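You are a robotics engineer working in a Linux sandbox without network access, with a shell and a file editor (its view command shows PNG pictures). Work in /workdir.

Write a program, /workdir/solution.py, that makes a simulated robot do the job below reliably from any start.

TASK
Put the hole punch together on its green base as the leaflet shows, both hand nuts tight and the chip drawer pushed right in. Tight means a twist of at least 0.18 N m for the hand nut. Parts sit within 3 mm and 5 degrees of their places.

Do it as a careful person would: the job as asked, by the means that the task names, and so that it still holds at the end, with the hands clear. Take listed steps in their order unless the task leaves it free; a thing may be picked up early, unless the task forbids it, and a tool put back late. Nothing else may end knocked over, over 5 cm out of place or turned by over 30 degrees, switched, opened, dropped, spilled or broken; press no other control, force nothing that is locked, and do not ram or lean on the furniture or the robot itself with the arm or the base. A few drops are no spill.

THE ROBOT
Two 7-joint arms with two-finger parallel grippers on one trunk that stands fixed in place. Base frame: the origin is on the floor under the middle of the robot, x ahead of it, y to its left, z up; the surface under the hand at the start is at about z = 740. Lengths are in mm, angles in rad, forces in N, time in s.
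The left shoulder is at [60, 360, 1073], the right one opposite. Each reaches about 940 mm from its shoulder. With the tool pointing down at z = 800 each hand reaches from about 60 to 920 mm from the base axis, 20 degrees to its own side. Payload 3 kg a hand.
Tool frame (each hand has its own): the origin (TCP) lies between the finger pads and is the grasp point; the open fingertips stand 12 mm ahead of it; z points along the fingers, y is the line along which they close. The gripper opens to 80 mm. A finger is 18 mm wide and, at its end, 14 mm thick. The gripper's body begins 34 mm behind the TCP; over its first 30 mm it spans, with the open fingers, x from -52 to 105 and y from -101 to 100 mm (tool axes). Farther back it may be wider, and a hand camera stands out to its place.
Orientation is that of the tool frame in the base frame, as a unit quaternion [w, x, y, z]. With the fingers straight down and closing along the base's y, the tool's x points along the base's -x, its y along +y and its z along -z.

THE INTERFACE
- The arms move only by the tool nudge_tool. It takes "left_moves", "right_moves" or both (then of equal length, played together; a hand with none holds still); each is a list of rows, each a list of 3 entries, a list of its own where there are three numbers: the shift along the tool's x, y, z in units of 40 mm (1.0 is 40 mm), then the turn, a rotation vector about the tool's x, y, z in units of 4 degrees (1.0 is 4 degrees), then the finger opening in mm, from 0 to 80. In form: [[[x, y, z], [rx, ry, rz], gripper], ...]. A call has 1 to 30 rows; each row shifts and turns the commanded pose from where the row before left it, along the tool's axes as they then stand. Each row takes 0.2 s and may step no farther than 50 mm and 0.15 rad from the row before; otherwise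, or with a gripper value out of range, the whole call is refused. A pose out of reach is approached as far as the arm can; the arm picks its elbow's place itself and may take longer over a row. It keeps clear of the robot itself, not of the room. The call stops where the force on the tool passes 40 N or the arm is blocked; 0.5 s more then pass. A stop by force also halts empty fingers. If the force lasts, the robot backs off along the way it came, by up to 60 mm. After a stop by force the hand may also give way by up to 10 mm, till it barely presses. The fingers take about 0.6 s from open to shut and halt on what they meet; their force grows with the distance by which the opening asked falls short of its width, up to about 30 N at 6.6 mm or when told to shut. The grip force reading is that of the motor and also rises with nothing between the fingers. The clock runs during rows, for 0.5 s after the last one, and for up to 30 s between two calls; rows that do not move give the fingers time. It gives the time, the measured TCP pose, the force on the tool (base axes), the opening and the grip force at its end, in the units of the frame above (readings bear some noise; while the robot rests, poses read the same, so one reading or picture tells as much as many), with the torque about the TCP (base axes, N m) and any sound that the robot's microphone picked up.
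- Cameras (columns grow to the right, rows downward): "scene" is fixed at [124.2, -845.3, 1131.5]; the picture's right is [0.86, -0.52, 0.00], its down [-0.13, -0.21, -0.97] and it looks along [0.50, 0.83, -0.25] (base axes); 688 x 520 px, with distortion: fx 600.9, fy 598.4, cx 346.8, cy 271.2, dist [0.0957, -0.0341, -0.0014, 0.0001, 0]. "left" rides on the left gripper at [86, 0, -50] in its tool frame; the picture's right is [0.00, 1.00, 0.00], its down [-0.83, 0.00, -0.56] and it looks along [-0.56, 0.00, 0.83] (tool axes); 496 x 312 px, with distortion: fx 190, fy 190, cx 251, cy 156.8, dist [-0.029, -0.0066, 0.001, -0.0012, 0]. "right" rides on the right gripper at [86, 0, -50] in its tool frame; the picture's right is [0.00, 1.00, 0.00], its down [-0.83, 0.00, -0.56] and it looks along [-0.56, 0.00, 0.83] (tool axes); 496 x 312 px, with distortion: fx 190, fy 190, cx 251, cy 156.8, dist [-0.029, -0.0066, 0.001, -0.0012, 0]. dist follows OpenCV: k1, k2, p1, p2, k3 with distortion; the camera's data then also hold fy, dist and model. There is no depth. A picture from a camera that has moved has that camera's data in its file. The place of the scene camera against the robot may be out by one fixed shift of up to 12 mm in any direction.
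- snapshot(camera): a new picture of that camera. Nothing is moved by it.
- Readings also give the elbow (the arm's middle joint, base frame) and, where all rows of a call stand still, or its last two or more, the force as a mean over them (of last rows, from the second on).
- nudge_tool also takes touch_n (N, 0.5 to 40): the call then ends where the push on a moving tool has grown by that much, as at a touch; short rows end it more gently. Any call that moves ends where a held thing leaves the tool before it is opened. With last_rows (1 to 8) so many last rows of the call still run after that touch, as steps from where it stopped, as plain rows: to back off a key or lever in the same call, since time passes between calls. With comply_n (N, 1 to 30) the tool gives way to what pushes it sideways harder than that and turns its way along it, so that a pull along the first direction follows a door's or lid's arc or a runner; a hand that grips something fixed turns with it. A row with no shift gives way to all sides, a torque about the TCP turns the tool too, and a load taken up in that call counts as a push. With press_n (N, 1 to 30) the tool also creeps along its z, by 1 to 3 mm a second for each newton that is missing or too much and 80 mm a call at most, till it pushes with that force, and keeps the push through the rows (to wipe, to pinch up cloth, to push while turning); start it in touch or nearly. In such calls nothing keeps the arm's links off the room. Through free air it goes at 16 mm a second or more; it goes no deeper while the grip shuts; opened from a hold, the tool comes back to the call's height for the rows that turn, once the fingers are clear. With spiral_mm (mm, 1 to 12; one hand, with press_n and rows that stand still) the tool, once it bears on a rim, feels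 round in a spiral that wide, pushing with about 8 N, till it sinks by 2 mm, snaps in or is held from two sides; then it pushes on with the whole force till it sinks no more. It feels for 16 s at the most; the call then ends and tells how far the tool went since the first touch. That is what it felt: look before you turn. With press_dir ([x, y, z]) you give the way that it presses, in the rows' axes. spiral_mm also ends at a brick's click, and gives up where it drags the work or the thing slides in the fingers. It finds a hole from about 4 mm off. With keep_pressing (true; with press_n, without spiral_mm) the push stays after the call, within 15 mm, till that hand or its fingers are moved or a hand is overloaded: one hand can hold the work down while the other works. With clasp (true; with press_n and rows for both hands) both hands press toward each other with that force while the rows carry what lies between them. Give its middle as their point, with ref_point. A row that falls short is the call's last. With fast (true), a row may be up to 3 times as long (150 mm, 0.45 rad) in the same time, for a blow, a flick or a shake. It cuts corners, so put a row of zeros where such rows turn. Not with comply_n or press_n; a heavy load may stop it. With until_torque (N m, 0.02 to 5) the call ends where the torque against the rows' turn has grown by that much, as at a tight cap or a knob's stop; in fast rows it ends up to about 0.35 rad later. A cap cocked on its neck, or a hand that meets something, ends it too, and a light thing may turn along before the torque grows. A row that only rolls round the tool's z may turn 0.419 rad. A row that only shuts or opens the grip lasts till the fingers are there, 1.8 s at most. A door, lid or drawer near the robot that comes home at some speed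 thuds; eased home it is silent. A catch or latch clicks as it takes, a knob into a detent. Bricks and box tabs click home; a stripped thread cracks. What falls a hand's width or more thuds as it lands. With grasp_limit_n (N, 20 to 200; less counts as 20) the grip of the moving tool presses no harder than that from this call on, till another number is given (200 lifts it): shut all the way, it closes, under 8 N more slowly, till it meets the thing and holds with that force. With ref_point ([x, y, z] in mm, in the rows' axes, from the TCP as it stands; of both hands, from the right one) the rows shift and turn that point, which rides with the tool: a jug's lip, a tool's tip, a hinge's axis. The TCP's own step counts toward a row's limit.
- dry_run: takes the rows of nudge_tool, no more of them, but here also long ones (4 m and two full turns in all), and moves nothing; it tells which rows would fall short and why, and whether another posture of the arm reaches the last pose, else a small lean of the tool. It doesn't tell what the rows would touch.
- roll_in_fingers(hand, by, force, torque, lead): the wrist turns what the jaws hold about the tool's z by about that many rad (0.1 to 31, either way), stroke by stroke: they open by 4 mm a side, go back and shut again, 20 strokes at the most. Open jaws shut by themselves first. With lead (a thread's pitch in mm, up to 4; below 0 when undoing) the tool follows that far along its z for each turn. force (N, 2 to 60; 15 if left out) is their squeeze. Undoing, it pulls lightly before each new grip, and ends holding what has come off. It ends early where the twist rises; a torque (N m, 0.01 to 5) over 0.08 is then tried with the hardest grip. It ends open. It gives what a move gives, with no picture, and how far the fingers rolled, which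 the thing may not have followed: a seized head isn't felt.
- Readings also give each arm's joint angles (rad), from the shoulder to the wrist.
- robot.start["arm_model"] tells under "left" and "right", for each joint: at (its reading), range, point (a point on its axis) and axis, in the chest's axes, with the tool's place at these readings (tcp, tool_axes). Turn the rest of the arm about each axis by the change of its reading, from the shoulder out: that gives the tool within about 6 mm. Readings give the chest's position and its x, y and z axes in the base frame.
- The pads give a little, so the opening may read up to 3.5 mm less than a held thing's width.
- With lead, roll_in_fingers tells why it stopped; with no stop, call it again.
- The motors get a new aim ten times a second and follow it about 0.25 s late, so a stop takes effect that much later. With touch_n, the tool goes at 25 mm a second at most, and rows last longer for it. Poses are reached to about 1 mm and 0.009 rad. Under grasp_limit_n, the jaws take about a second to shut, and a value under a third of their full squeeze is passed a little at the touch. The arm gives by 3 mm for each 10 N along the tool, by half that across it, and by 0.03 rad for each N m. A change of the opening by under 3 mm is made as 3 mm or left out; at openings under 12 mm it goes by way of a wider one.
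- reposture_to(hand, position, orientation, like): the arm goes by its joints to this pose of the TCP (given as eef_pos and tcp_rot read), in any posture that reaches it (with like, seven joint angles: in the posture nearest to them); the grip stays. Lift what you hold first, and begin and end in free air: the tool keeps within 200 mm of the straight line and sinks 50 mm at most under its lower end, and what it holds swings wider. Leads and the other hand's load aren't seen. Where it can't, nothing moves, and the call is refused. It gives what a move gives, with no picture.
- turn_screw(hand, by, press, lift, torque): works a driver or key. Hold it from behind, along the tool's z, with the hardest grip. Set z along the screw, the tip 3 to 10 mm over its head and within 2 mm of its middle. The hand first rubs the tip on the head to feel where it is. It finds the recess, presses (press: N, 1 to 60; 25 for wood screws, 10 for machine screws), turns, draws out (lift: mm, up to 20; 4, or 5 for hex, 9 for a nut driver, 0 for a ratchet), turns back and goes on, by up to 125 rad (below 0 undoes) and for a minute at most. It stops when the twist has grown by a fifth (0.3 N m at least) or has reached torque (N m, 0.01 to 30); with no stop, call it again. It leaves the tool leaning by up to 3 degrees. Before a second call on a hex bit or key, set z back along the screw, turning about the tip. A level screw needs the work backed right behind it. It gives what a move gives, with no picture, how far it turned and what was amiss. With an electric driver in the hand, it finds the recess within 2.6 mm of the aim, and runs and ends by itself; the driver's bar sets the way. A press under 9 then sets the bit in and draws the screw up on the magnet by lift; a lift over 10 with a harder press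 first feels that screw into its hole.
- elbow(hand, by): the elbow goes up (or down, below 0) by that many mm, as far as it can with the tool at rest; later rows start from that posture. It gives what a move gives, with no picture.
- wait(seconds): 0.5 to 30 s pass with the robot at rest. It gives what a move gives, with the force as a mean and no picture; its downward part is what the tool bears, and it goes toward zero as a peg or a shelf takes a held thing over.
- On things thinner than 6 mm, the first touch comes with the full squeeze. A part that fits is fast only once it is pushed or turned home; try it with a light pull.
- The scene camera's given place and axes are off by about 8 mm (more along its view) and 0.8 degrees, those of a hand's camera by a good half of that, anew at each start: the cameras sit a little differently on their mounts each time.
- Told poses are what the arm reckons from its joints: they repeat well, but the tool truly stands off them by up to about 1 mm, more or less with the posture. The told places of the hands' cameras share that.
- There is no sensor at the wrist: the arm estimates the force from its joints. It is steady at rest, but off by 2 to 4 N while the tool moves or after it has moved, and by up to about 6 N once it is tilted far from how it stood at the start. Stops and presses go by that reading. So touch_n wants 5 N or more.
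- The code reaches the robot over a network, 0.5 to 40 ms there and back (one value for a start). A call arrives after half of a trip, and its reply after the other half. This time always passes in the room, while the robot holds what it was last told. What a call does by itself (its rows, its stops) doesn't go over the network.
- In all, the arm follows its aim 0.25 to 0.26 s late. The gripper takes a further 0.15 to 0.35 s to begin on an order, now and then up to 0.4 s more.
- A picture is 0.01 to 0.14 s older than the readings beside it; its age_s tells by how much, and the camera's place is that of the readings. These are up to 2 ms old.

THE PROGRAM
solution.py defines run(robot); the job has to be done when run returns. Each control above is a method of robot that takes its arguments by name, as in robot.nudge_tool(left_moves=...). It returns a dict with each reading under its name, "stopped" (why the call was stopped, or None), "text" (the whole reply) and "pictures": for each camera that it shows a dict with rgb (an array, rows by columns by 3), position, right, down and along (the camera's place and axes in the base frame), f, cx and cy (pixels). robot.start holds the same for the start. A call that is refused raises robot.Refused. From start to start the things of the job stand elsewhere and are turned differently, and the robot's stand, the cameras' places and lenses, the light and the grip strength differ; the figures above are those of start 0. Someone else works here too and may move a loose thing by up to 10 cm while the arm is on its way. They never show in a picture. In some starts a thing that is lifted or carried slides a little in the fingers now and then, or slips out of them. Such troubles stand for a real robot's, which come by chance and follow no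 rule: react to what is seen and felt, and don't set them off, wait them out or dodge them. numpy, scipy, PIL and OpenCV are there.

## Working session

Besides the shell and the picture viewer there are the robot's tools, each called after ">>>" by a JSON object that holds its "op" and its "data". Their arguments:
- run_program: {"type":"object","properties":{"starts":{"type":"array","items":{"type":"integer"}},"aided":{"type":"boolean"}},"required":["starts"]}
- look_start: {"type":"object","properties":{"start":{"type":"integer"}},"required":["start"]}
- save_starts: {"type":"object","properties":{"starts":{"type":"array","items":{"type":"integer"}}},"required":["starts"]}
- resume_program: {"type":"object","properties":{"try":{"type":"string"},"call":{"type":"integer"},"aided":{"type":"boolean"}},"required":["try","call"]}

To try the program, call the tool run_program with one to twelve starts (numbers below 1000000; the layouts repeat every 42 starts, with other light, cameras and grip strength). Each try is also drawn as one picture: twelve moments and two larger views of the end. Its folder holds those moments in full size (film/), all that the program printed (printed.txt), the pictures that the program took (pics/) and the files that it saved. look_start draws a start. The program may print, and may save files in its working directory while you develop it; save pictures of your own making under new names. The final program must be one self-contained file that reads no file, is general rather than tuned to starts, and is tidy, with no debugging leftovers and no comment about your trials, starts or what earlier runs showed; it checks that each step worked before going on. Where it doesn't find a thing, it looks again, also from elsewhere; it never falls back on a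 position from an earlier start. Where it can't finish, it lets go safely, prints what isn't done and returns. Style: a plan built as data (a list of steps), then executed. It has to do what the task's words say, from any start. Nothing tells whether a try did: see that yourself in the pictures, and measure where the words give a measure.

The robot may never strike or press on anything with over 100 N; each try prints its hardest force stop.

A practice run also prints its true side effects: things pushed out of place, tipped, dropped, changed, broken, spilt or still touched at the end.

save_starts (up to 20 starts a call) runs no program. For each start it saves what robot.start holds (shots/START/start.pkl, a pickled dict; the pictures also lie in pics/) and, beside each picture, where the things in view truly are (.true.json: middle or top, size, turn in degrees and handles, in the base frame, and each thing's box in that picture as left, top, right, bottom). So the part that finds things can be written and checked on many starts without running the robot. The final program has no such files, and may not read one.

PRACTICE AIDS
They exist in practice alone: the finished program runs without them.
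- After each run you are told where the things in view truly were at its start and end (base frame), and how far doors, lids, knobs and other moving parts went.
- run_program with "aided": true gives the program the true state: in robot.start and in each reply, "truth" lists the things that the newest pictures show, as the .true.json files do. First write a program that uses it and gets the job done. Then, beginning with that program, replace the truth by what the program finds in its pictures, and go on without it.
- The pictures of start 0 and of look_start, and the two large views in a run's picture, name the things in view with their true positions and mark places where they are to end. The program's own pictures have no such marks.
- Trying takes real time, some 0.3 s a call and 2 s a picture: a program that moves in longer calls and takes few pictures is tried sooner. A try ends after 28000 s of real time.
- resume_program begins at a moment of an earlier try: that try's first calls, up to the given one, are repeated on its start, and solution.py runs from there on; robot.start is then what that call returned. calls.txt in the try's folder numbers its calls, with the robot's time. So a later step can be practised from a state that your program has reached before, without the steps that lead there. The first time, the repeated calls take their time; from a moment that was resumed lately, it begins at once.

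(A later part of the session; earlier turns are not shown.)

```bash
cd /workdir && cat src/80_job.py
```

```text
# ---------------------------------------------------------------- the work

HOVER = 42.0
TOUCH = 8.0
STANDOFF = 4.0
THREAD_PITCH = 1.25
FREE_QUARTER_TURNS = 22
TIGHT_TORQUE = 0.35


class Job(Scout):
    """Carries out the steps of the plan."""

    def sight(self, thing, way):
        """Brings the hand over a thing. Gives the thing as it lies now, or None if it isn't about there."""
        hand, sure, self.just_seen = way.take.hand, thing in self.just_seen, []
        hand.opening = way.take.opening
        if not self.travel(hand, shift(z=HOVER) @ way.take.tool, way.take.joints):
            hand.misses.append(way.take.tool)
            return None
        views = [hand.look()]
        seen = self.refit(way.thing, views, self.without(thing))
        if seen and np.linalg.norm(seen.middle - thing.middle) < 5:
            return squared(seen)
        return way.thing if sure or self.shown(thing, views) < 0.3 else None

    def take(self, thing, way):
        """Grips a thing, which becomes the hand's load if that works."""
        hand, hold, seen = way.take.hand, way.hold, self.sight(thing, way)
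        if not seen:
            return self.look_around(thing.middle)
        tool = seen.pose @ hold.tool
        if distance(tool, way.take.tool) > 1 and not stances([hand], shift(z=0.5) @ tool[None], hold.width, Relief(self.without(thing))):
            note("  no longer clear")  #D
            return self.replace(thing, seen)
        hand.follow([shift(z=24) @ tool] * 2)
        hand.follow([shift(z=height) @ tool for height in (22, 15, 8, 3, 0, 0)], touch_n=TOUCH)
        note("  at grip", hand.pose[:3, 3] - tool[:3, 3], hand.stopped[:20])  #D
        if distance(hand.pose, tool) < 2.5:
            slip = apply(inverse(tool), hand.pose[:3, 3]) * [1, 0, 1]
            hand.grip(0)
            note("  width", hand.width, hand.force)  #D
            if hold.width - 5 < hand.width < hold.width + 4 or hold.use == "lift" and hand.width > 2:
                hand.load = Thing(thing.kind, shift(*-slip) @ inverse(hold.tool))
                return self.replace(thing, None)
            hand.grip(way.take.opening)
        hand.misses.append(tool)
        hand.rise(HOVER)
        return self.look_around(thing.middle)

    def in_hand(self, load, view):
        """The load as the view shows it between the fingers. How far off it is, a small one shows poorly."""
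        now = Thing(load.kind, view.tool @ load.pose)
        others, grip = neighbours(now, self.things), view.tool @ shift(z=6)
        ray = placed(swing(Z, now.middle - view.camera[:3, 3]), grip[:3, 3])
        seen = likelier(fit(now, [view], others, (1.2, 1.2, 0.2, 0.3, 0.3, 1.5), (6, 3, 2), ray),
                        fit(now, [view], others, (2, 0.5, 2, 1, 5, 1), (12, 8, 5, 3, 2), grip))
        note("  in hand %.2f" % seen.support, (inverse(view.tool) @ seen.pose)[:3, 3] - load.pose[:3, 3], turn_vector(inverse(view.tool) @ seen.pose @ inverse(load.pose)))  #D
        return Thing(load.kind, inverse(view.tool) @ seen.pose) if seen.support > LEAST_SUPPORT else load

    def correction(self, kind, view, point, *blockers):
        """How the part of the punch that the view shows near a point stands off its known place."""
        known = next(thing for thing in (self.base, *self.seated) if thing.kind is kind)
        others = neighbours(known, self.things) + list(blockers)
        seen = fit(known, [view], others, (0.8, 0.8, 0.4, 0.1, 0.1, 0.3), (4, 2), shift(*point))
        note("  correction %.2f" % seen.support, apply(seen.pose @ inverse(known.pose), point) - point)  #D
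        return seen.pose @ inverse(known.pose) if seen.support > LEAST_SUPPORT else np.eye(4)

    def line_up(self, hand, goal, step):
        """Brings the load to the goal by sight."""
        load, kind = hand.load, hand.load.kind
        lead = Z * 2 * kind.middle[2] * (goal[2, 2] < 0)
        marks = np.array([lead] if kind.round or not kind.holes else [hole.pose[:3, 3] for hole in kind.holes])
        for attempt in range(6):
            if not hand.load:
                break
            view = hand.look()
            if attempt < 2:
                hand.load = self.in_hand(load, view)
                aim = self.correction(step.on, view, apply(goal, lead), Thing(kind, view.tool @ hand.load.pose)) @ goal
            now = hand.pose @ hand.load.pose
            if kind.round:
                aim = placed(swing(now[:3, 2], aim[:3, 2]) @ now, aim[:3, 3])
            errors = apply(aim, marks) - apply(now, marks)
            note("  off", errors[np.linalg.norm(errors, axis=1).argmax()], "%.1f" % angle_between(now[:3, 2], aim[:3, 2]))  #D
            if np.hypot(*errors.T[:2]).max() < step.play * (1 + attempt / 6) and np.abs(errors[:, 2]).max() < 1 \
                    and angle_between(now[:3, 2], aim[:3, 2]) < 2.5:
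                break
            hand.ease(aim @ inverse(hand.load.pose))

    def push_in(self, hand, step, depth):
        """Pushes the load straight in, and feels for the hole if it stops on its rim; tells whether it got in."""
        inward, start, rim = self.base.pose[:3, :3] @ step.way, hand.pose, STANDOFF + step.rim
        hand.follow([shift(*inward * way_in) @ start for way_in in (2, 4, 6, *np.arange(depth, 6.5, -4)[::-1], depth)], touch_n=TOUCH)
        gone = (hand.pose[:3, 3] - start[:3, 3]) @ inward
        note("  insert", "%.1f of %.1f" % (gone, depth), hand.pose[:3, 3] - start[:3, 3], hand.force, hand.stopped[30:90])  #D
        if hand.load and abs(gone - rim) < 2.3 and inward[2]:
            sank = hand.feel_in(inward)
            gone = (hand.pose[:3, 3] - start[:3, 3]) @ inward
            note("  feel", "%.1f" % gone, hand.pose[:3, 3] - start[:3, 3], hand.force, hand.stopped[30:90])  #D
        else:
            sank = True
        if sank and gone > max(rim + 2.3, 0.8 * depth):
            return True
        hand.slide(shift(*-inward * gone) @ hand.pose, 5)
        return False

    def insert(self, hand, way):
        """Brings the load into its seat; tells whether it got in."""
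        step = FITTING[way.thing.kind]
        depth = step.mouth + STANDOFF - (way.give.tool[2, 3] - (way.goal @ way.hold.tool)[2, 3])
        before = shift(*self.base.pose[:3, :3] @ step.way * -(step.mouth + STANDOFF)) @ way.goal
        if not self.travel(hand, before @ inverse(hand.load.pose), way.give.joints):
            return False
        for _ in range(step.tries):
            if hand.load:
                self.line_up(hand, before, step)
            if hand.load: truth(hand, step.kind, hand.pose @ hand.load.pose, way.goal)  #D
            if hand.load and self.push_in(hand, step, depth):
                return True
        return False

    def drag(self, hand, way):
        hand.rise(2)
        hand.slide(shift(*(way.goal - way.thing.pose)[:3, 3]) @ hand.pose, 8, touch_n=2 * TOUCH)
        return hand.rise(-2)

    def put_down(self, hand, stance):
        arrived = self.travel(hand, shift(z=22) @ stance.tool, stance.joints)
        if arrived:
            hand.follow([shift(z=height) @ stance.tool for height in (15, 8, 3, 0, 0)], touch_n=TOUCH)
        return arrived

    def move(self, thing, way, fits):
        """Takes a thing to its seat or to another place, and sees where it ends."""
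        note("MOVE", thing.kind.name, "fit" if fits else way.hold.use, way.take.hand.side, thing.middle, "->", way.goal[:3, 3], "w", way.hold.width, way.take.opening, way.give.opening, "cost %.0f %.0f %.0f" % (way.hold.cost, way.take.cost, way.give.cost))  #D
        hand = way.take.hand
        self.take(thing, way)
        if not hand.load:
            return
        if way.hold.use == "drag":
            done = self.drag(hand, way)
        else:
            done = hand.rise(HOVER) and hand.load and (self.insert(hand, way) if fits else self.put_down(hand, way.give))
        if not hand.load:
            hand.rise(HOVER)
            self.look_around(hand.pose[:3, 3])
        elif done:
            self.let_go(hand, way.give.opening, way.goal if fits else None)
        else:
            hand.misses.append(way.give.tool)
            self.get_rid_of(hand)
            if fits:
                self.row_stands()

    def get_rid_of(self, hand):
        """Puts the load down in a free place, from where it can be taken afresh."""
        note("get rid")  #D
        relief, kind, hold = Relief(self.things), hand.load.kind, Hold(inverse(hand.load.pose), hand.width, 0, "lift")
        hand.rise(15)
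        for tilt, first in itertools.product(kind.lies[:2], (0, 60, 120)):
            places = free_places(kind, tilt, self.base, relief)[first:first + 60]
            stance = len(places) and stances([hand], letting_go(places, kind, hold), hold.width, relief).get(hand)
            if not hand.load or stance and self.put_down(hand, stance):
                break
        if hand.load:
            self.let_go(hand, min(hold.width + 14, 80), None)
        else:
            self.look_around(hand.pose[:3, 3])

    def let_go(self, hand, opening, seat):
        """Opens, draws back and looks where the load has ended."""
        left, hand.load = Thing(hand.load.kind, hand.pose @ hand.load.pose), None
        hand.grip(opening)
        hand.rise(HOVER)
        views = [hand.look()]
        if seat is not None and self.sits(left.kind, seat, views, self.things):
            self.enter_seated(None, left.kind, seat)
        elif seat is not None:
            self.things.append(Thing(left.kind, seat))
            self.look_around(left.middle, FRONT + AROUND)
        elif seen := self.refit(left, views, self.things, (4, 4, 3, 4, 4, 8)):
            self.things.append(seen)
        else:
            self.things.append(left)
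            self.look_around(left.middle)
        truth(hand, left.kind, self.things[-1].pose, None)  #D

    def fit(self, step):
        """Fills the step's seats, after any earlier seats that have come free again."""
        for _ in range(6 + 4 * len(step.seats)):
            for kind in kinds_before(step.kind):
                if self.free_seats(FITTING[kind]):
                    self.fit(FITTING[kind])
            dump_state(self, self.number)  #D
            if not self.free_seats(step):
                if step.kind not in (SPRING, PIN) or self.row_stands():
                    return
                continue
            if all(map(self.doubted, self.loose(step.kind))):
                self.look_for(step.kind)
            choice = self.free_seats(step) and self.loose(step.kind) and self.next_move(step)
            if choice:
                self.move(*choice)
            elif not self.loose(step.kind) and self.free_seats(step):
                raise Unfinished(f"a {step.kind.name} was not found")
            elif self.free_seats(step):
                raise Unfinished(f"a {step.kind.name} lies where it can't be taken")
        raise Unfinished(f"a {step.kind.name} would not go in")

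    def make_room(self, _step):
        for kind in (NUT, SPRING, PIN, BAR, DRAWER):
            for _ in range(2 * STOCK[kind]):
                choice = next(((part, way) for part in self.loose(kind) if (way := self.early_move(part))), None)
                if choice is None:
                    break
                self.move(*choice, fits=False)

    def tighten(self, step):
        for seat in self.seats(step):
            nut = min((thing for thing in self.seated if thing.kind is NUT), key=lambda nut: distance(nut.pose, seat))
            if not any(self.screw_down(nut, seat) for _ in range(2)):
                raise Unfinished("a hand nut would not go tight")
            self.enter_seated(nut, NUT, seat)

    def screw_down(self, nut, seat):
        """Turns a nut by quarter turns across the row, where the fingers clear the posts; tells whether it is tight."""
        strokes = np.array([[seat @ shift(z=19) @ spin(Z, middle + side) @ DOWN for side in (45, 30, 0, -45)] for middle in (0, 180)])
        options = []
        for hand, stroke in itertools.product(self.hands, strokes):
            joints, slack = hand.arm.postures(stroke)
            merit = slack.min().clip(max=0.45) - np.linalg.norm(hand.arm.shoulder - seat[:3, 3]) / 2000
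            options.append((merit - (np.ptp(joints[:, 6]) > 2), hand, stroke, joints))
        _, hand, stroke, joints = max(options, key=lambda option: option[0])
        hand.opening = 42.0
        if not self.travel(hand, shift(z=30) @ stroke[2], joints[2]):
            return False
        wide, narrow, across, _ = self.correction(BASE, hand.look(), seat[:3, 3]) @ stroke
        hand.slide(across, 8, touch_n=2 * TOUCH)
        for _ in range(FREE_QUARTER_TURNS):
            hand.roll_to(wide)
            hand.follow([wide, *(wide @ spin(Z, angle) for angle in range(0, 91, 15))], [hand.opening] + [0] * 7)
            note("  stroke", hand.width, hand.force, hand.torque[2], hand.stopped[:40])  #D
        held = 0
        for _ in range(16):
            hand.roll_to(narrow)
            hand.follow([narrow] * 2)
            held = held + 1 if hand.twist(65, TIGHT_TORQUE, THREAD_PITCH) else 0
            note("  twist", held, "%.0f" % wrapped(heading(narrow) - heading(hand.pose)), hand.stopped[:60])  #D
            _p = hand.pose; hand.look(); hand.pose = _p; truth(hand, NUT, seat, seat)  #D
            if held == 2:
                break
        hand.roll_to(across)
        hand.rise(HOVER)
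        down = held == 2 and self.sits(NUT, seat, [hand.look()], self.without(nut), 0.04)
        return down or held == 2 and self.sits(NUT, seat, self.look_from(hand, seat[:3, 3], AROUND), self.without(nut), 0.04)

    def push_home(self, step):
        """Pushes on the end of the drawer's handle with shut fingers, harder if the drawer stays short."""
        seat = self.seats(step)[0]
        drawer = next(thing for thing in self.seated if thing.kind is DRAWER)
        inward = seat[:3, 1]
        ends = np.array([seat @ shift(0, -58, 15) @ spin(X, 10) @ spin(Z, yaw) @ DOWN for yaw in (90, 270)])
        options = stances(self.hands, ends, 2, Relief(self.without(drawer)))
        hand = min(options, key=lambda hand: options[hand].cost, default=self.nearest_hand(seat[:3, 3]))
        end = options[hand].tool if options else ends[0]
        note("push", options and options[hand].cost)  #D
        for force in (15, 25, 38):
            hand.opening = 0.0
            if self.travel(hand, shift(*-inward * 42) @ end):
                hand.slide(shift(*inward * force / 3) @ end, 4, touch_n=force)
            short = (end[:3, 3] - hand.pose[:3, 3]) @ inward
            note("  pushed", short, hand.force, hand.stopped[:30])  #D
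            hand.slide(shift(*-inward * 30) @ hand.pose, 15)
            hand.opening = 80.0
            hand.rise(HOVER)
            seen = fit(Thing(DRAWER, seat), [hand.look()], self.without(drawer), (2, 2, 0.5, 0.3, 0.3, 1))
            note("  drawer", seen.support, seen.pose[:3, 3] - seat[:3, 3])  #D
            truth(hand, DRAWER, seat, seat)  #D
            if short < 1.5 and seen.support > LEAST_SUPPORT and distance(seen.pose, seat) < 2.5:
                return self.enter_seated(drawer, DRAWER, seat)
        raise Unfinished("the chip drawer stays short of its place")

    def stand_clear(self):
        for hand in self.hands:
            if hand.load:
                self.get_rid_of(hand)
            self.park(hand)


def run(robot):
    job = Job([Hand(robot, side) for side in SIDES])
    first = load_state(job)  #D
    for number, step in enumerate(PLAN):
        if number < first: continue  #D
        job.number = number  #D
        try:
            dump_state(job, number)  #D
            note("STEP", step.words)  #D
            getattr(job, step.action)(step)
        except (Unfinished, robot.Refused) as trouble:
            note("UNFINISHED", trouble)  #D
            print(f"Not done, because {trouble}:", "; ".join(step.words for step in PLAN[number:]))
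            break
    job.stand_clear()
```

>>> {"op": "run_program", "data": {"starts": [0,6,9,10,27,29,41,1,2,5,7,8], "aided": true}}

```text
start 0: the simulator could not run this start; take another

start 6: the program ran to its end; ended at 1210 s after 513 calls; force stops 0; side effects: none; picture: runs/031_start6/film.png
truly, at the start (base frame, mm): die plate middle [560.0, 213.0, 751.0], turned -9.0 degrees; guide block middle [581.0, 338.0, 780.0], turned -21.0 degrees; brass spacer middle [507.0, -209.0, 758.0], turned -89.0 degrees; brass spacer middle [551.0, -208.0, 758.0], turned -89.0 degrees; return spring middle [688.0, -307.0, 753.0], turned -143.0 degrees; punch pin middle [454.0, -12.0, 745.0], turned -38.0 degrees; return spring middle [393.0, -216.0, 753.0], turned 122.0 degrees; punch pin middle [643.0, -47.0, 745.0], turned 177.0 degrees; return spring middle [521.0, -272.0, 753.0], turned 122.0 degrees; punch pin middle [704.0, -71.0, 745.0], turned 17.0 degrees; return spring middle [700.0, 200.0, 753.0], turned 24.0 degrees; punch pin middle [512.0, -160.0, 753.0], turned -172.0 degrees; press bar middle [682.0, 60.0, 759.0], turned -90.0 degrees; chip drawer middle [474.0, -350.0, 748.0], turned -179.0 degrees; hand nut middle [595.0, -207.0, 756.0], turned -89.0 degrees; hand nut middle [693.0, -174.0, 748.0], turned 146.0 degrees
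truly, at the end (base frame, mm): die plate middle [580.0, 50.0, 771.0], turned -90.0 degrees; guide block middle [580.0, 50.0, 814.0], turned -90.0 degrees; brass spacer middle [592.0, -28.0, 776.0], turned -70.0 degrees; return spring middle [570.0, 34.0, 806.0], turned -127.0 degrees; punch pin middle [571.0, 98.0, 803.0], turned 45.0 degrees; return spring middle [570.0, 3.0, 806.0], turned 29.0 degrees; return spring middle [570.0, 98.0, 806.0], turned 56.0 degrees; return spring middle [570.0, 66.0, 806.0], turned 83.0 degrees; punch pin middle [570.0, 3.0, 803.0], turned 165.0 degrees; press bar middle [577.0, 51.0, 847.0], turned -90.0 degrees; chip drawer middle [558.0, 50.0, 750.0], turned -90.0 degrees; hand nut middle [592.0, 128.0, 805.0], turned -142.0 degrees; hand nut middle [592.0, -28.0, 805.0], turned -116.0 degrees; brass letter middle [485.0, 505.0, 760.0], turned -88.0 degrees; brass letter middle [485.0, 445.0, 760.0], turned -90.0 degrees; brass letter middle [538.0, 505.0, 760.0], turned -87.0 degrees

start 9: the program ran to its end; ended at 1454 s after 578 calls; force stops 0; side effects: none; picture: runs/031_start9/film.png
truly, at the start (base frame, mm): die plate middle [571.0, 242.0, 751.0], turned 8.0 degrees; guide block middle [725.0, 344.0, 775.0], turned -24.0 degrees; brass spacer middle [598.0, -187.0, 758.0], turned -94.0 degrees; brass spacer middle [642.0, -190.0, 758.0], turned -94.0 degrees; return spring middle [627.0, 6.0, 753.0], turned -158.0 degrees; punch pin middle [680.0, 170.0, 745.0], turned -114.0 degrees; return spring middle [533.0, -155.0, 753.0], turned -71.0 degrees; punch pin middle [439.0, -154.0, 745.0], turned 134.0 degrees; return spring middle [499.0, -238.0, 753.0], turned 83.0 degrees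; punch pin middle [843.0, -305.0, 745.0], turned 81.0 degrees; return spring middle [869.0, -169.0, 753.0], turned -10.0 degrees; punch pin middle [780.0, 202.0, 745.0], turned -63.0 degrees; press bar middle [755.0, 47.0, 759.0], turned -88.0 degrees; chip drawer middle [662.0, -351.0, 748.0], turned 14.0 degrees; hand nut middle [588.0, -253.0, 748.0], turned -158.0 degrees; hand nut middle [800.0, -121.0, 748.0], turned -125.0 degrees
truly, at the end (base frame, mm): die plate middle [680.0, 50.0, 771.0], turned -90.0 degrees; guide block middle [680.0, 50.0, 814.0], turned -90.0 degrees; return spring middle [670.0, 33.0, 806.0], turned -27.0 degrees; punch pin middle [670.0, 33.0, 803.0], turned -14.0 degrees; return spring middle [670.0, 66.0, 806.0], turned -24.0 degrees; punch pin middle [670.0, 66.0, 803.0], turned 75.0 degrees; return spring middle [670.0, 2.0, 806.0], turned 126.0 degrees; punch pin middle [670.0, 97.0, 803.0], turned -18.0 degrees; return spring middle [670.0, 98.0, 806.0], turned 110.0 degrees; punch pin middle [670.0, 2.0, 803.0], turned 165.0 degrees; press bar middle [677.0, 49.0, 847.0], turned -90.0 degrees; chip drawer middle [479.0, 25.0, 748.0], turned -121.0 degrees; hand nut middle [692.0, -28.0, 805.0], turned -125.0 degrees; hand nut middle [692.0, 128.0, 805.0], turned -80.0 degrees; brass letter middle [585.0, 445.0, 760.0], turned -90.0 degrees; brass letter middle [638.0, 505.0, 760.0], turned -87.0 degrees
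Not done, because a pin lies where it can't be taken: start the chip drawer in its slot; push the chip drawer right in

start 10: the program ran to its end; ended at 1224 s after 506 calls; force stops 0; side effects: none; picture: runs/031_start10/film.png
truly, at the start (base frame, mm): die plate middle [625.0, 211.0, 751.0], turned 3.0 degrees; guide block middle [687.0, 335.0, 780.0], turned -29.0 degrees; brass spacer middle [415.0, -232.0, 758.0], turned -92.0 degrees; brass spacer middle [459.0, -233.0, 758.0], turned -92.0 degrees; return spring middle [705.0, -178.0, 753.0], turned 71.0 degrees; punch pin middle [586.0, -69.0, 745.0], turned 67.0 degrees; return spring middle [459.0, -19.0, 753.0], turned 31.0 degrees; punch pin middle [608.0, -327.0, 745.0], turned 151.0 degrees; return spring middle [718.0, -210.0, 753.0], turned -91.0 degrees; punch pin middle [375.0, -100.0, 745.0], turned -53.0 degrees; return spring middle [670.0, -209.0, 753.0], turned 128.0 degrees; punch pin middle [461.0, 60.0, 745.0], turned 8.0 degrees; press bar middle [659.0, 27.0, 759.0], turned -96.0 degrees; chip drawer middle [476.0, -333.0, 748.0], turned -4.0 degrees; hand nut middle [503.0, -235.0, 756.0], turned -92.0 degrees; hand nut middle [613.0, -145.0, 748.0], turned -173.0 degrees
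truly, at the end (base frame, mm): die plate middle [580.0, 50.0, 771.0], turned -90.0 degrees; guide block middle [581.0, 50.0, 814.0], turned -90.0 degrees; return spring middle [570.0, 97.0, 806.0], turned 23.0 degrees; punch pin middle [571.0, 97.0, 803.0], turned -14.0 degrees; return spring middle [571.0, 66.0, 806.0], turned 31.0 degrees; punch pin middle [570.0, 65.0, 803.0], turned 125.0 degrees; return spring middle [570.0, 33.0, 806.0], turned 114.0 degrees; punch pin middle [570.0, 33.0, 803.0], turned 45.0 degrees; return spring middle [571.0, 2.0, 806.0], turned 173.0 degrees; punch pin middle [570.0, 1.0, 803.0], turned -167.0 degrees; press bar middle [577.0, 50.0, 847.0], turned -90.0 degrees; chip drawer middle [558.0, 50.0, 750.0], turned -90.0 degrees; hand nut middle [592.0, 128.0, 805.0], turned -142.0 degrees; hand nut middle [592.0, -28.0, 805.0], turned -144.0 degrees; brass letter middle [485.0, 505.0, 760.0], turned -88.0 degrees; brass letter middle [485.0, 445.0, 760.0], turned -90.0 degrees

start 27: the program ran to its end; ended at 1091 s after 453 calls; force stops 0; side effects: none; picture: runs/031_start27/film.png
truly, at the start (base frame, mm): die plate middle [589.0, 257.0, 751.0], turned 0.0 degrees; guide block middle [593.0, 383.0, 780.0], turned 158.0 degrees; brass spacer middle [514.0, -161.0, 758.0], turned -90.0 degrees; brass spacer middle [558.0, -161.0, 758.0], turned -90.0 degrees; return spring middle [671.0, 2.0, 753.0], turned -80.0 degrees; punch pin middle [387.0, 51.0, 745.0], turned -134.0 degrees; return spring middle [666.0, -36.0, 753.0], turned -126.0 degrees; punch pin middle [529.0, 162.0, 745.0], turned -172.0 degrees; return spring middle [587.0, -214.0, 753.0], turned 105.0 degrees; punch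 pin middle [707.0, -170.0, 745.0], turned -171.0 degrees; return spring middle [488.0, 6.0, 753.0], turned -61.0 degrees; punch pin middle [445.0, 121.0, 745.0], turned -69.0 degrees; press bar middle [676.0, 117.0, 759.0], turned -80.0 degrees; chip drawer middle [486.0, -316.0, 748.0], turned -148.0 degrees; hand nut middle [602.0, -161.0, 756.0], turned -90.0 degrees; hand nut middle [637.0, -284.0, 748.0], turned -109.0 degrees
truly, at the end (base frame, mm): die plate middle [580.0, 99.0, 771.0], turned -90.0 degrees; guide block middle [580.0, 99.0, 814.0], turned -90.0 degrees; brass spacer middle [592.0, 178.0, 776.0], turned -106.0 degrees; return spring middle [570.0, 115.0, 806.0], turned -20.0 degrees; punch pin middle [570.0, 83.0, 804.0], turned 94.0 degrees; return spring middle [570.0, 83.0, 806.0], turned 129.0 degrees; punch pin middle [530.0, 162.0, 745.0], turned -172.0 degrees; return spring middle [571.0, 148.0, 806.0], turned 83.0 degrees; punch pin middle [571.0, 148.0, 804.0], turned 45.0 degrees; return spring middle [571.0, 52.0, 806.0], turned -39.0 degrees; punch pin middle [570.0, 116.0, 804.0], turned -163.0 degrees; press bar middle [676.0, 117.0, 759.0], turned -80.0 degrees; chip drawer middle [486.0, -316.0, 748.0], turned -148.0 degrees; hand nut middle [592.0, 22.0, 805.0], turned -80.0 degrees; hand nut middle [592.0, 178.0, 805.0], turned -149.0 degrees; brass letter middle [538.0, 495.0, 760.0], turned 2.0 degrees
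Not done, because a pin lies where it can't be taken: put a pin through each spring; slip the press bar over the posts; start the chip drawer in its slot; push the chip drawer right in

start 29: the program ran to its end; ended at 1197 s after 492 calls; force stops 0; side effects: none; picture: runs/031_start29/film.png
truly, at the start (base frame, mm): die plate middle [403.0, 124.0, 751.0], turned -31.0 degrees; guide block middle [451.0, 252.0, 779.0], turned -19.0 degrees; brass spacer middle [566.0, -298.0, 758.0], turned -86.0 degrees; brass spacer middle [610.0, -295.0, 758.0], turned -86.0 degrees; return spring middle [499.0, -75.0, 753.0], turned -60.0 degrees; punch pin middle [643.0, -169.0, 745.0], turned 81.0 degrees; return spring middle [586.0, -403.0, 753.0], turned -43.0 degrees; punch pin middle [652.0, -382.0, 745.0], turned 7.0 degrees; return spring middle [476.0, -220.0, 753.0], turned 92.0 degrees; punch pin middle [606.0, 80.0, 745.0], turned -108.0 degrees; return spring middle [384.0, -40.0, 753.0], turned 58.0 degrees; punch pin middle [436.0, -64.0, 745.0], turned -89.0 degrees; press bar middle [667.0, -36.0, 759.0], turned -98.0 degrees; chip drawer middle [453.0, -444.0, 748.0], turned 72.0 degrees; hand nut middle [654.0, -292.0, 756.0], turned -86.0 degrees; hand nut middle [716.0, -292.0, 756.0], turned 28.0 degrees
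truly, at the end (base frame, mm): die plate middle [580.0, -50.0, 771.0], turned -90.0 degrees; guide block middle [580.0, -50.0, 814.0], turned -90.0 degrees; brass spacer middle [592.0, 28.0, 776.0], turned -54.0 degrees; return spring middle [570.0, -3.0, 806.0], turned 96.0 degrees; punch pin middle [571.0, -67.0, 804.0], turned -75.0 degrees; return spring middle [571.0, -67.0, 806.0], turned -67.0 degrees; punch pin middle [570.0, -34.0, 804.0], turned -164.0 degrees; return spring middle [571.0, -98.0, 806.0], turned -37.0 degrees; punch pin middle [571.0, -98.0, 804.0], turned -164.0 degrees; return spring middle [570.0, -34.0, 806.0], turned 84.0 degrees; punch pin middle [571.0, -3.0, 803.0], turned -16.0 degrees; press bar middle [577.0, -50.0, 847.0], turned -90.0 degrees; chip drawer middle [408.0, -73.0, 748.0], turned 120.0 degrees; hand nut middle [592.0, -128.0, 805.0], turned -141.0 degrees; hand nut middle [592.0, 28.0, 805.0], turned 43.0 degrees; brass letter middle [485.0, 405.0, 760.0], turned -88.0 degrees
Not done, because a pin lies where it can't be taken: start the chip drawer in its slot; push the chip drawer right in

start 41: the program ran to its end; ended at 1728 s after 752 calls; force stops 0; side effects: none; picture: runs/031_start41/film.png
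truly, at the start (base frame, mm): die plate middle [616.0, 257.0, 751.0], turned 7.0 degrees; guide block middle [552.0, 380.0, 780.0], turned 158.0 degrees; brass spacer middle [613.0, -142.0, 758.0], turned -96.0 degrees; brass spacer middle [656.0, -146.0, 758.0], turned -96.0 degrees; return spring middle [557.0, -74.0, 753.0], turned -125.0 degrees; punch pin middle [757.0, -400.0, 745.0], turned 171.0 degrees; punch pin middle [576.0, 125.0, 745.0], turned -162.0 degrees; return spring middle [517.0, 125.0, 753.0], turned 98.0 degrees; punch pin middle [814.0, -11.0, 745.0], turned 26.0 degrees; return spring middle [587.0, 182.0, 753.0], turned 158.0 degrees; press bar middle [782.0, 113.0, 759.0], turned -94.0 degrees; chip drawer middle [635.0, -247.0, 748.0], turned -2.0 degrees; hand nut middle [700.0, -151.0, 756.0], turned -96.0 degrees; hand nut middle [821.0, -74.0, 748.0], turned -179.0 degrees; parts board middle [683.0, -103.0, 754.0], turned -96.0 degrees; slat rest middle [611.0, 294.0, 744.0], turned 7.0 degrees
truly, at the end (base frame, mm): die plate middle [680.0, 99.0, 771.0], turned -90.0 degrees; guide block middle [680.0, 99.0, 814.0], turned -90.0 degrees; brass spacer middle [692.0, 177.0, 776.0], turned -129.0 degrees; brass spacer middle [692.0, 22.0, 776.0], turned -51.0 degrees; return spring middle [669.0, 51.0, 806.0], turned 49.0 degrees; punch pin middle [669.0, 83.0, 804.0], turned 16.0 degrees; return spring middle [670.0, 115.0, 806.0], turned -16.0 degrees; punch pin middle [670.0, 115.0, 804.0], turned 164.0 degrees; return spring middle [670.0, 147.0, 806.0], turned 66.0 degrees; punch pin middle [670.0, 147.0, 804.0], turned 81.0 degrees; return spring middle [670.0, 82.0, 806.0], turned 158.0 degrees; punch pin middle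 [733.0, 151.0, 745.0], turned 6.0 degrees; press bar middle [481.0, -26.0, 759.0], turned 121.0 degrees; chip drawer middle [635.0, -247.0, 748.0], turned -2.0 degrees; hand nut middle [692.0, 22.0, 805.0], turned -179.0 degrees; hand nut middle [692.0, 178.0, 805.0], turned -99.0 degrees
Not done, because a pin lies where it can't be taken: put a pin through each spring; slip the press bar over the posts; start the chip drawer in its slot; push the chip drawer right in

start 1: the program ran to its end; ended at 1086 s after 443 calls; force stops 0; side effects: none; picture: runs/031_start1/film.png
truly, at the start (base frame, mm): die plate middle [708.0, 247.0, 751.0], turned 1.0 degrees; guide block middle [665.0, 410.0, 775.0], turned -178.0 degrees; brass spacer middle [614.0, -161.0, 758.0], turned -90.0 degrees; brass spacer middle [658.0, -161.0, 758.0], turned -90.0 degrees; return spring middle [420.0, -64.0, 753.0], turned -170.0 degrees; punch pin middle [482.0, 13.0, 745.0], turned -14.0 degrees; return spring middle [412.0, -168.0, 753.0], turned -26.0 degrees; punch pin middle [777.0, -366.0, 745.0], turned 24.0 degrees; return spring middle [661.0, -284.0, 753.0], turned 166.0 degrees; punch pin middle [757.0, 40.0, 745.0], turned -85.0 degrees; return spring middle [533.0, -126.0, 753.0], turned -3.0 degrees; punch pin middle [795.0, -19.0, 745.0], turned -25.0 degrees; press bar middle [577.0, 127.0, 759.0], turned -100.0 degrees; chip drawer middle [496.0, -327.0, 748.0], turned -126.0 degrees; hand nut middle [657.0, -228.0, 748.0], turned -113.0 degrees; hand nut middle [895.0, -233.0, 748.0], turned -149.0 degrees
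truly, at the end (base frame, mm): die plate middle [680.0, 100.0, 771.0], turned -90.0 degrees; guide block middle [680.0, 100.0, 814.0], turned -90.0 degrees; return spring middle [670.0, 79.0, 802.0], turned 172.0 degrees; punch pin middle [504.0, 0.0, 745.0], turned 93.0 degrees; return spring middle [670.0, 147.0, 806.0], turned 143.0 degrees; punch pin middle [777.0, -366.0, 745.0], turned 24.0 degrees; return spring middle [670.0, 117.0, 806.0], turned 121.0 degrees; punch pin middle [481.0, 98.0, 745.0], turned -121.0 degrees; return spring middle [671.0, 52.0, 806.0], turned 56.0 degrees; punch pin middle [670.0, 116.0, 804.0], turned 126.0 degrees; press bar middle [577.0, 127.0, 759.0], turned -100.0 degrees; chip drawer middle [496.0, -327.0, 748.0], turned -126.0 degrees; hand nut middle [692.0, 22.0, 805.0], turned -108.0 degrees; hand nut middle [692.0, 178.0, 805.0], turned -122.0 degrees; brass letter middle [585.0, 495.0, 760.0], turned -90.0 degrees; brass letter middle [585.0, 555.0, 760.0], turned -88.0 degrees
Not done, because a spring lies where it can't be taken: put a pin through each spring; slip the press bar over the posts; start the chip drawer in its slot; push the chip drawer right in

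start 2: the program ran to its end; ended at 1275 s after 526 calls; force stops 0; side effects: none; picture: runs/031_start2/film.png
truly, at the start (base frame, mm): die plate middle [706.0, 188.0, 751.0], turned -10.0 degrees; guide block middle [589.0, 283.0, 779.0], turned -157.0 degrees; brass spacer middle [606.0, -239.0, 758.0], turned -93.0 degrees; brass spacer middle [649.0, -242.0, 758.0], turned -93.0 degrees; return spring middle [532.0, -179.0, 753.0], turned 1.0 degrees; punch pin middle [596.0, 72.0, 745.0], turned -139.0 degrees; return spring middle [669.0, -340.0, 753.0], turned 53.0 degrees; punch pin middle [775.0, -57.0, 745.0], turned 29.0 degrees; return spring middle [736.0, 72.0, 753.0], turned -97.0 degrees; punch pin middle [797.0, 50.0, 745.0], turned 155.0 degrees; return spring middle [624.0, -298.0, 753.0], turned -103.0 degrees; punch pin middle [553.0, 144.0, 745.0], turned 107.0 degrees; press bar middle [507.0, -83.0, 759.0], turned 99.0 degrees; chip drawer middle [753.0, -449.0, 748.0], turned 162.0 degrees; hand nut middle [698.0, -272.0, 754.0], turned 138.0 degrees; hand nut middle [803.0, -227.0, 748.0], turned -59.0 degrees
truly, at the end (base frame, mm): die plate middle [680.0, 0.0, 771.0], turned -90.0 degrees; guide block middle [680.0, -1.0, 814.0], turned -90.0 degrees; brass spacer middle [692.0, 78.0, 776.0], turned -115.0 degrees; return spring middle [670.0, -48.0, 806.0], turned -114.0 degrees; punch pin middle [670.0, -48.0, 803.0], turned -168.0 degrees; return spring middle [670.0, 16.0, 806.0], turned 158.0 degrees; punch pin middle [670.0, 16.0, 804.0], turned 166.0 degrees; return spring middle [670.0, -16.0, 806.0], turned -170.0 degrees; punch pin middle [670.0, -16.0, 803.0], turned 104.0 degrees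; return spring middle [670.0, 47.0, 806.0], turned -6.0 degrees; punch pin middle [670.0, 47.0, 804.0], turned -14.0 degrees; press bar middle [677.0, -1.0, 847.0], turned -90.0 degrees; chip drawer middle [658.0, 1.0, 750.0], turned -90.0 degrees; hand nut middle [692.0, 78.0, 805.0], turned 29.0 degrees; hand nut middle [692.0, -78.0, 805.0], turned -108.0 degrees; brass letter middle [585.0, 395.0, 760.0], turned -90.0 degrees

start 5: the program ran to its end; ended at 1651 s after 656 calls; force stops 1, the hardest at 40 N; side effects: none; picture: runs/031_start5/film.png
truly, at the start (base frame, mm): die plate middle [689.0, 235.0, 751.0], turned -28.0 degrees; guide block middle [484.0, 269.0, 775.0], turned -146.0 degrees; brass spacer middle [600.0, -218.0, 758.0], turned -87.0 degrees; brass spacer middle [644.0, -215.0, 758.0], turned -87.0 degrees; return spring middle [505.0, -55.0, 753.0], turned -23.0 degrees; punch pin middle [522.0, -260.0, 745.0], turned -21.0 degrees; return spring middle [624.0, -60.0, 753.0], turned 167.0 degrees; punch pin middle [764.0, 36.0, 745.0], turned 5.0 degrees; return spring middle [790.0, 50.0, 753.0], turned 55.0 degrees; punch pin middle [792.0, -85.0, 745.0], turned 137.0 degrees; return spring middle [732.0, 146.0, 753.0], turned 59.0 degrees; punch pin middle [805.0, -185.0, 745.0], turned -30.0 degrees; press bar middle [539.0, 98.0, 759.0], turned -103.0 degrees; chip drawer middle [542.0, -409.0, 748.0], turned 9.0 degrees; hand nut middle [717.0, -332.0, 748.0], turned 114.0 degrees; hand nut middle [809.0, -285.0, 748.0], turned -57.0 degrees
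truly, at the end (base frame, mm): die plate middle [680.0, 50.0, 771.0], turned -90.0 degrees; guide block middle [680.0, 49.0, 814.0], turned -90.0 degrees; brass spacer middle [692.0, 128.0, 776.0], turned 143.0 degrees; return spring middle [612.0, -1.0, 746.0], turned -52.0 degrees; punch pin middle [670.0, 66.0, 804.0], turned -178.0 degrees; return spring middle [670.0, 66.0, 806.0], turned -143.0 degrees; punch pin middle [669.0, 97.0, 804.0], turned 19.0 degrees; return spring middle [670.0, 97.0, 806.0], turned -172.0 degrees; punch pin middle [613.0, -1.0, 745.0], turned 129.0 degrees; return spring middle [669.0, 34.0, 806.0], turned 30.0 degrees; punch pin middle [669.0, 34.0, 804.0], turned 75.0 degrees; press bar middle [539.0, 98.0, 759.0], turned -103.0 degrees; chip drawer middle [542.0, -409.0, 748.0], turned 9.0 degrees; hand nut middle [692.0, 128.0, 805.0], turned -24.0 degrees; hand nut middle [692.0, -28.0, 805.0], turned -71.0 degrees; brass letter middle [585.0, 505.0, 760.0], turned -88.0 degrees
Not done, because a pin lies where it can't be taken: put a pin through each spring; slip the press bar over the posts; start the chip drawer in its slot; push the chip drawer right in

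start 7: the simulator could not run this start; take another

start 8: the simulator could not run this start; take another
```

```bash
cd /workdir; ls runs | tail -15; cat nt.sh; for r in 9 29; do echo == $r; grep -n -E "STEP|MOVE|found|LOST|get rid|UNFINISHED|look_|SOUND|feel" runs/031_start$r/notes.txt | tail -32 | cut -c1-210; done
```

```text
028_start5
029_start14
030_start14
031_start0
031_start1
031_start10
031_start2
031_start27
031_start29
031_start41
031_start5
031_start6
031_start7
031_start8
031_start9
# nt.sh RUN from to [grep -v pattern]
awk -v a=$2 -v b=$3 '$1>=a && $1<=b' runs/$1/notes.txt | grep -vE "stroke|reposture${4:+|$4}" | sed 's/array//g; s/  */ /g' | cut -c1-150
== 9
73:104   found pin 1 (0, 8) (array([691., 167., 745.]), 0.24)
74:104 MOVE pin fit right [ 843.7 -305.7  745.3] -> [542.7 -29.2 742.7] w 14 26.0 26.0 cost 0 0 0
80:116 MOVE pin lift left [780.3 201.5 745.3] -> [551.6  37.3 742.7] w 14 26.0 26.0 cost 0 0 0
88:132 MOVE pin lift left [690.7 166.7 745.3] -> [409.2 -38.2 742.7] w 9 17.0 21.0 cost 5 4 0
95:146 STEP set the guide block on the spacers
96:146 MOVE guide block fit left [725.5 343.4 775.1] -> [680.4  49.6 779. ] w 44 56.0 56.0 cost 0 0 0
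112:164 STEP start a hand nut on each stud
113:164 MOVE hand nut fit right [ 588.7 -253.2  747.9] -> [692.4 -28.4 804. ] w 30 42.0 42.0 cost 0 0 0
127:179 MOVE hand nut fit right [ 800.1 -121.   748. ] -> [692.3 127.6 804. ] w 30 42.0 42.0 cost 1 0 0
141:193 STEP turn both hand nuts tight
222:359 STEP stand a spring in each counterbore
223:359 MOVE spring fit left [480.2  -1.5 752.9] -> [670.4  33.6 793. ] w 12 24.0 24.0 cost 0 0 0
238:376 MOVE spring fit right [ 533.2 -154.7  752.8] -> [670.4  65.6 793. ] w 12 24.0 24.0 cost 0 0 0
253:391 MOVE spring fit right [ 499.9 -238.4  752.8] -> [670.4   1.6 793. ] w 12 24.0 24.0 cost 3 0 1
267:405 MOVE spring fit right [ 869.6 -169.3  752.9] -> [670.4  97.6 793. ] w 12 24.0 24.0 cost 3 2 1
288:430 STEP put a pin through each spring
289:430 MOVE pin fit right [ 438.8 -153.6  745.2] -> [670.4  65.6 779. ] w 14 26.0 26.0 cost 1 0 0
305:447 MOVE pin fit left [429.7 -50.4 745.3] -> [670.4  33.6 779. ] w 14 26.0 26.0 cost 1 1 0
321:466 MOVE pin fit right [531.2  48.5 745.3] -> [670.4   1.6 779. ] w 14 26.0 26.0 cost 0 1 0
335:483   feel 44.9 [ -1.6   2.2 -44.9] [ 0.9 -0.7  0.5]  it sank and bears again, or is held from two sides; the com
338:486 MOVE pin fit left [535.4 -52.2 745.3] -> [670.4  97.6 779. ] w 14 26.0 26.0 cost 0 1 0
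348:499   feel 50.7 [  0.5  -0.2 -50.7] [ 1.6 -1.2  9.7] 
349:500 get rid
359:510 MOVE pin fit left [510.3  23.3 745.3] -> [670.4  97.6 779. ] w 14 26.0 26.0 cost 0 0 1
382:530 STEP slip the press bar over the posts
383:530 MOVE press bar fit left [755.4  46.8 759. ] -> [670.4  49.6 828. ] w 35 47.0 47.0 cost 0 3 0
397:545 STEP start the chip drawer in its slot
398:545 MOVE chip drawer fit right [ 662.4 -350.5  748. ] -> [628.4  49.6 741. ] w 24 36.0 36.0 cost 0 0 1
413:560 get rid
433:577   found pin 4 (0, 8) (array([854.,  36., 772.]), 0.12) (array([844., -28., 771.]), 0.11) (array([856., 204., 772.]), 0.09) (array([ 852., -102.,  772.]), 0.07)
434:577   found pin 3 (28, 34, 57) (array([674., -20., 800.]), 0.19) (array([664.,  76., 803.]), 0.18) (array([698.,  61., 804.]), 0.17)
435:577 UNFINISHED a pin lies where it can't be taken
== 29
29:49 MOVE spacer fit right [ 610.1 -295.4  758.5] -> [591.9  27.3 774. ] w 20 32.0 32.0 cost 0 1 0
43:63 MOVE spacer fit right [ 566.1 -298.3  758.5] -> [ 591.8 -128.7  774. ] w 20 32.0 32.0 cost 0 1 0
57:77 STEP move parts away that the punch would shut in
58:77 MOVE pin lift right [606.3  79.4 745.3] -> [479.4  24.4 742.7] w 9 21.0 21.0 cost 3 0 0
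64:88 MOVE pin lift right [ 642.3 -169.8  745.3] -> [342.7   3.2 742.7] w 9 21.0 21.0 cost 3 0 0
70:99 STEP set the guide block on the spacers
71:99 MOVE guide block fit left [451.  251.4 779.4] -> [579.9 -50.7 779. ] w 44 56.0 56.0 cost 0 1 0
86:116 STEP start a hand nut on each stud
87:116 MOVE hand nut fit right [ 716.  -292.5  755.9] -> [591.9  27.3 804. ] w 30 42.0 42.0 cost 0 0 0
102:132 MOVE hand nut fit right [ 653.8 -292.5  756. ] -> [ 591.8 -128.7  804. ] w 30 42.0 42.0 cost 0 0 0
116:146 STEP turn both hand nuts tight
185:288 STEP stand a spring in each counterbore
186:288 MOVE spring fit left [384.  -40.6 752.9] -> [569.9 -34.7 793. ] w 12 24.0 24.0 cost 0 0 0
202:306 MOVE spring fit right [ 586.  -403.2  752.8] -> [569.9 -66.7 793. ] w 12 24.0 24.0 cost 0 0 0
214:319   feel 7.6 [ 0.2 -0.7 -7.6] [-0.5 -1.2  1.5]  it sank and bears again, or is held from two sides; the com
217:322 MOVE spring fit left [498.7 -75.8 752.8] -> [569.9  -2.7 793. ] w 12 24.0 24.0 cost 3 0 1
231:338 MOVE spring fit right [ 475.9 -220.4  752.8] -> [569.8 -98.7 793. ] w 12 24.0 20.0 cost 1 0 4
241:352   feel 9.4 [ 0.7  0.9 -9.4] [ 0.2 -0.9  0.9]  it sank and bears again, or is held from two sides; the com
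249:361 STEP put a pin through each spring
250:361 MOVE pin fit right [ 652.  -382.8  745.3] -> [569.9 -34.7 779. ] w 14 26.0 26.0 cost 1 0 0
262:374   feel 44.2 [ -0.5  -0.1 -44.2] [2.  0.7 1.2]  it sank and bears again, or is held from two sides; the com
265:377 MOVE pin fit left [354.4  23.3 745.3] -> [569.9 -66.7 779. ] w 14 26.0 26.0 cost 1 0 0
279:392 MOVE pin fit left [435.4 -64.8 745.2] -> [569.9  -2.7 779. ] w 14 26.0 26.0 cost 0 0 0
295:410 MOVE pin fit right [456.8  25.6 745.3] -> [569.8 -98.7 779. ] w 14 26.0 26.0 cost 0 1 0
316:431 STEP slip the press bar over the posts
317:431 MOVE press bar fit left [666.4 -36.9 758.9] -> [569.9 -50.7 828. ] w 35 47.0 47.0 cost 0 0 0
334:453 STEP start the chip drawer in its slot
335:453 MOVE chip drawer fit right [ 453.  -444.7  747.8] -> [527.9 -50.7 741. ] w 24 36.0 36.0 cost 0 0 0
352:471 get rid
372:489   found pin 4 (0, 8) (array([758., -72., 772.]), 0.1) (array([761., 104., 772.]), 0.07) (array([762.,  60., 772.]), 0.06) (array([ 753., -210.,  772.]), 0.07)
373:489   found pin 4 (28, 34, 57) (array([600., -18., 801.]), 0.17) (array([564., -24., 802.]), 0.16) (array([ 579., -110.,  802.]), 0.15) (array([580., -76., 803.]), 0.15)
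374:489 UNFINISHED a pin lies where it can't be taken
```

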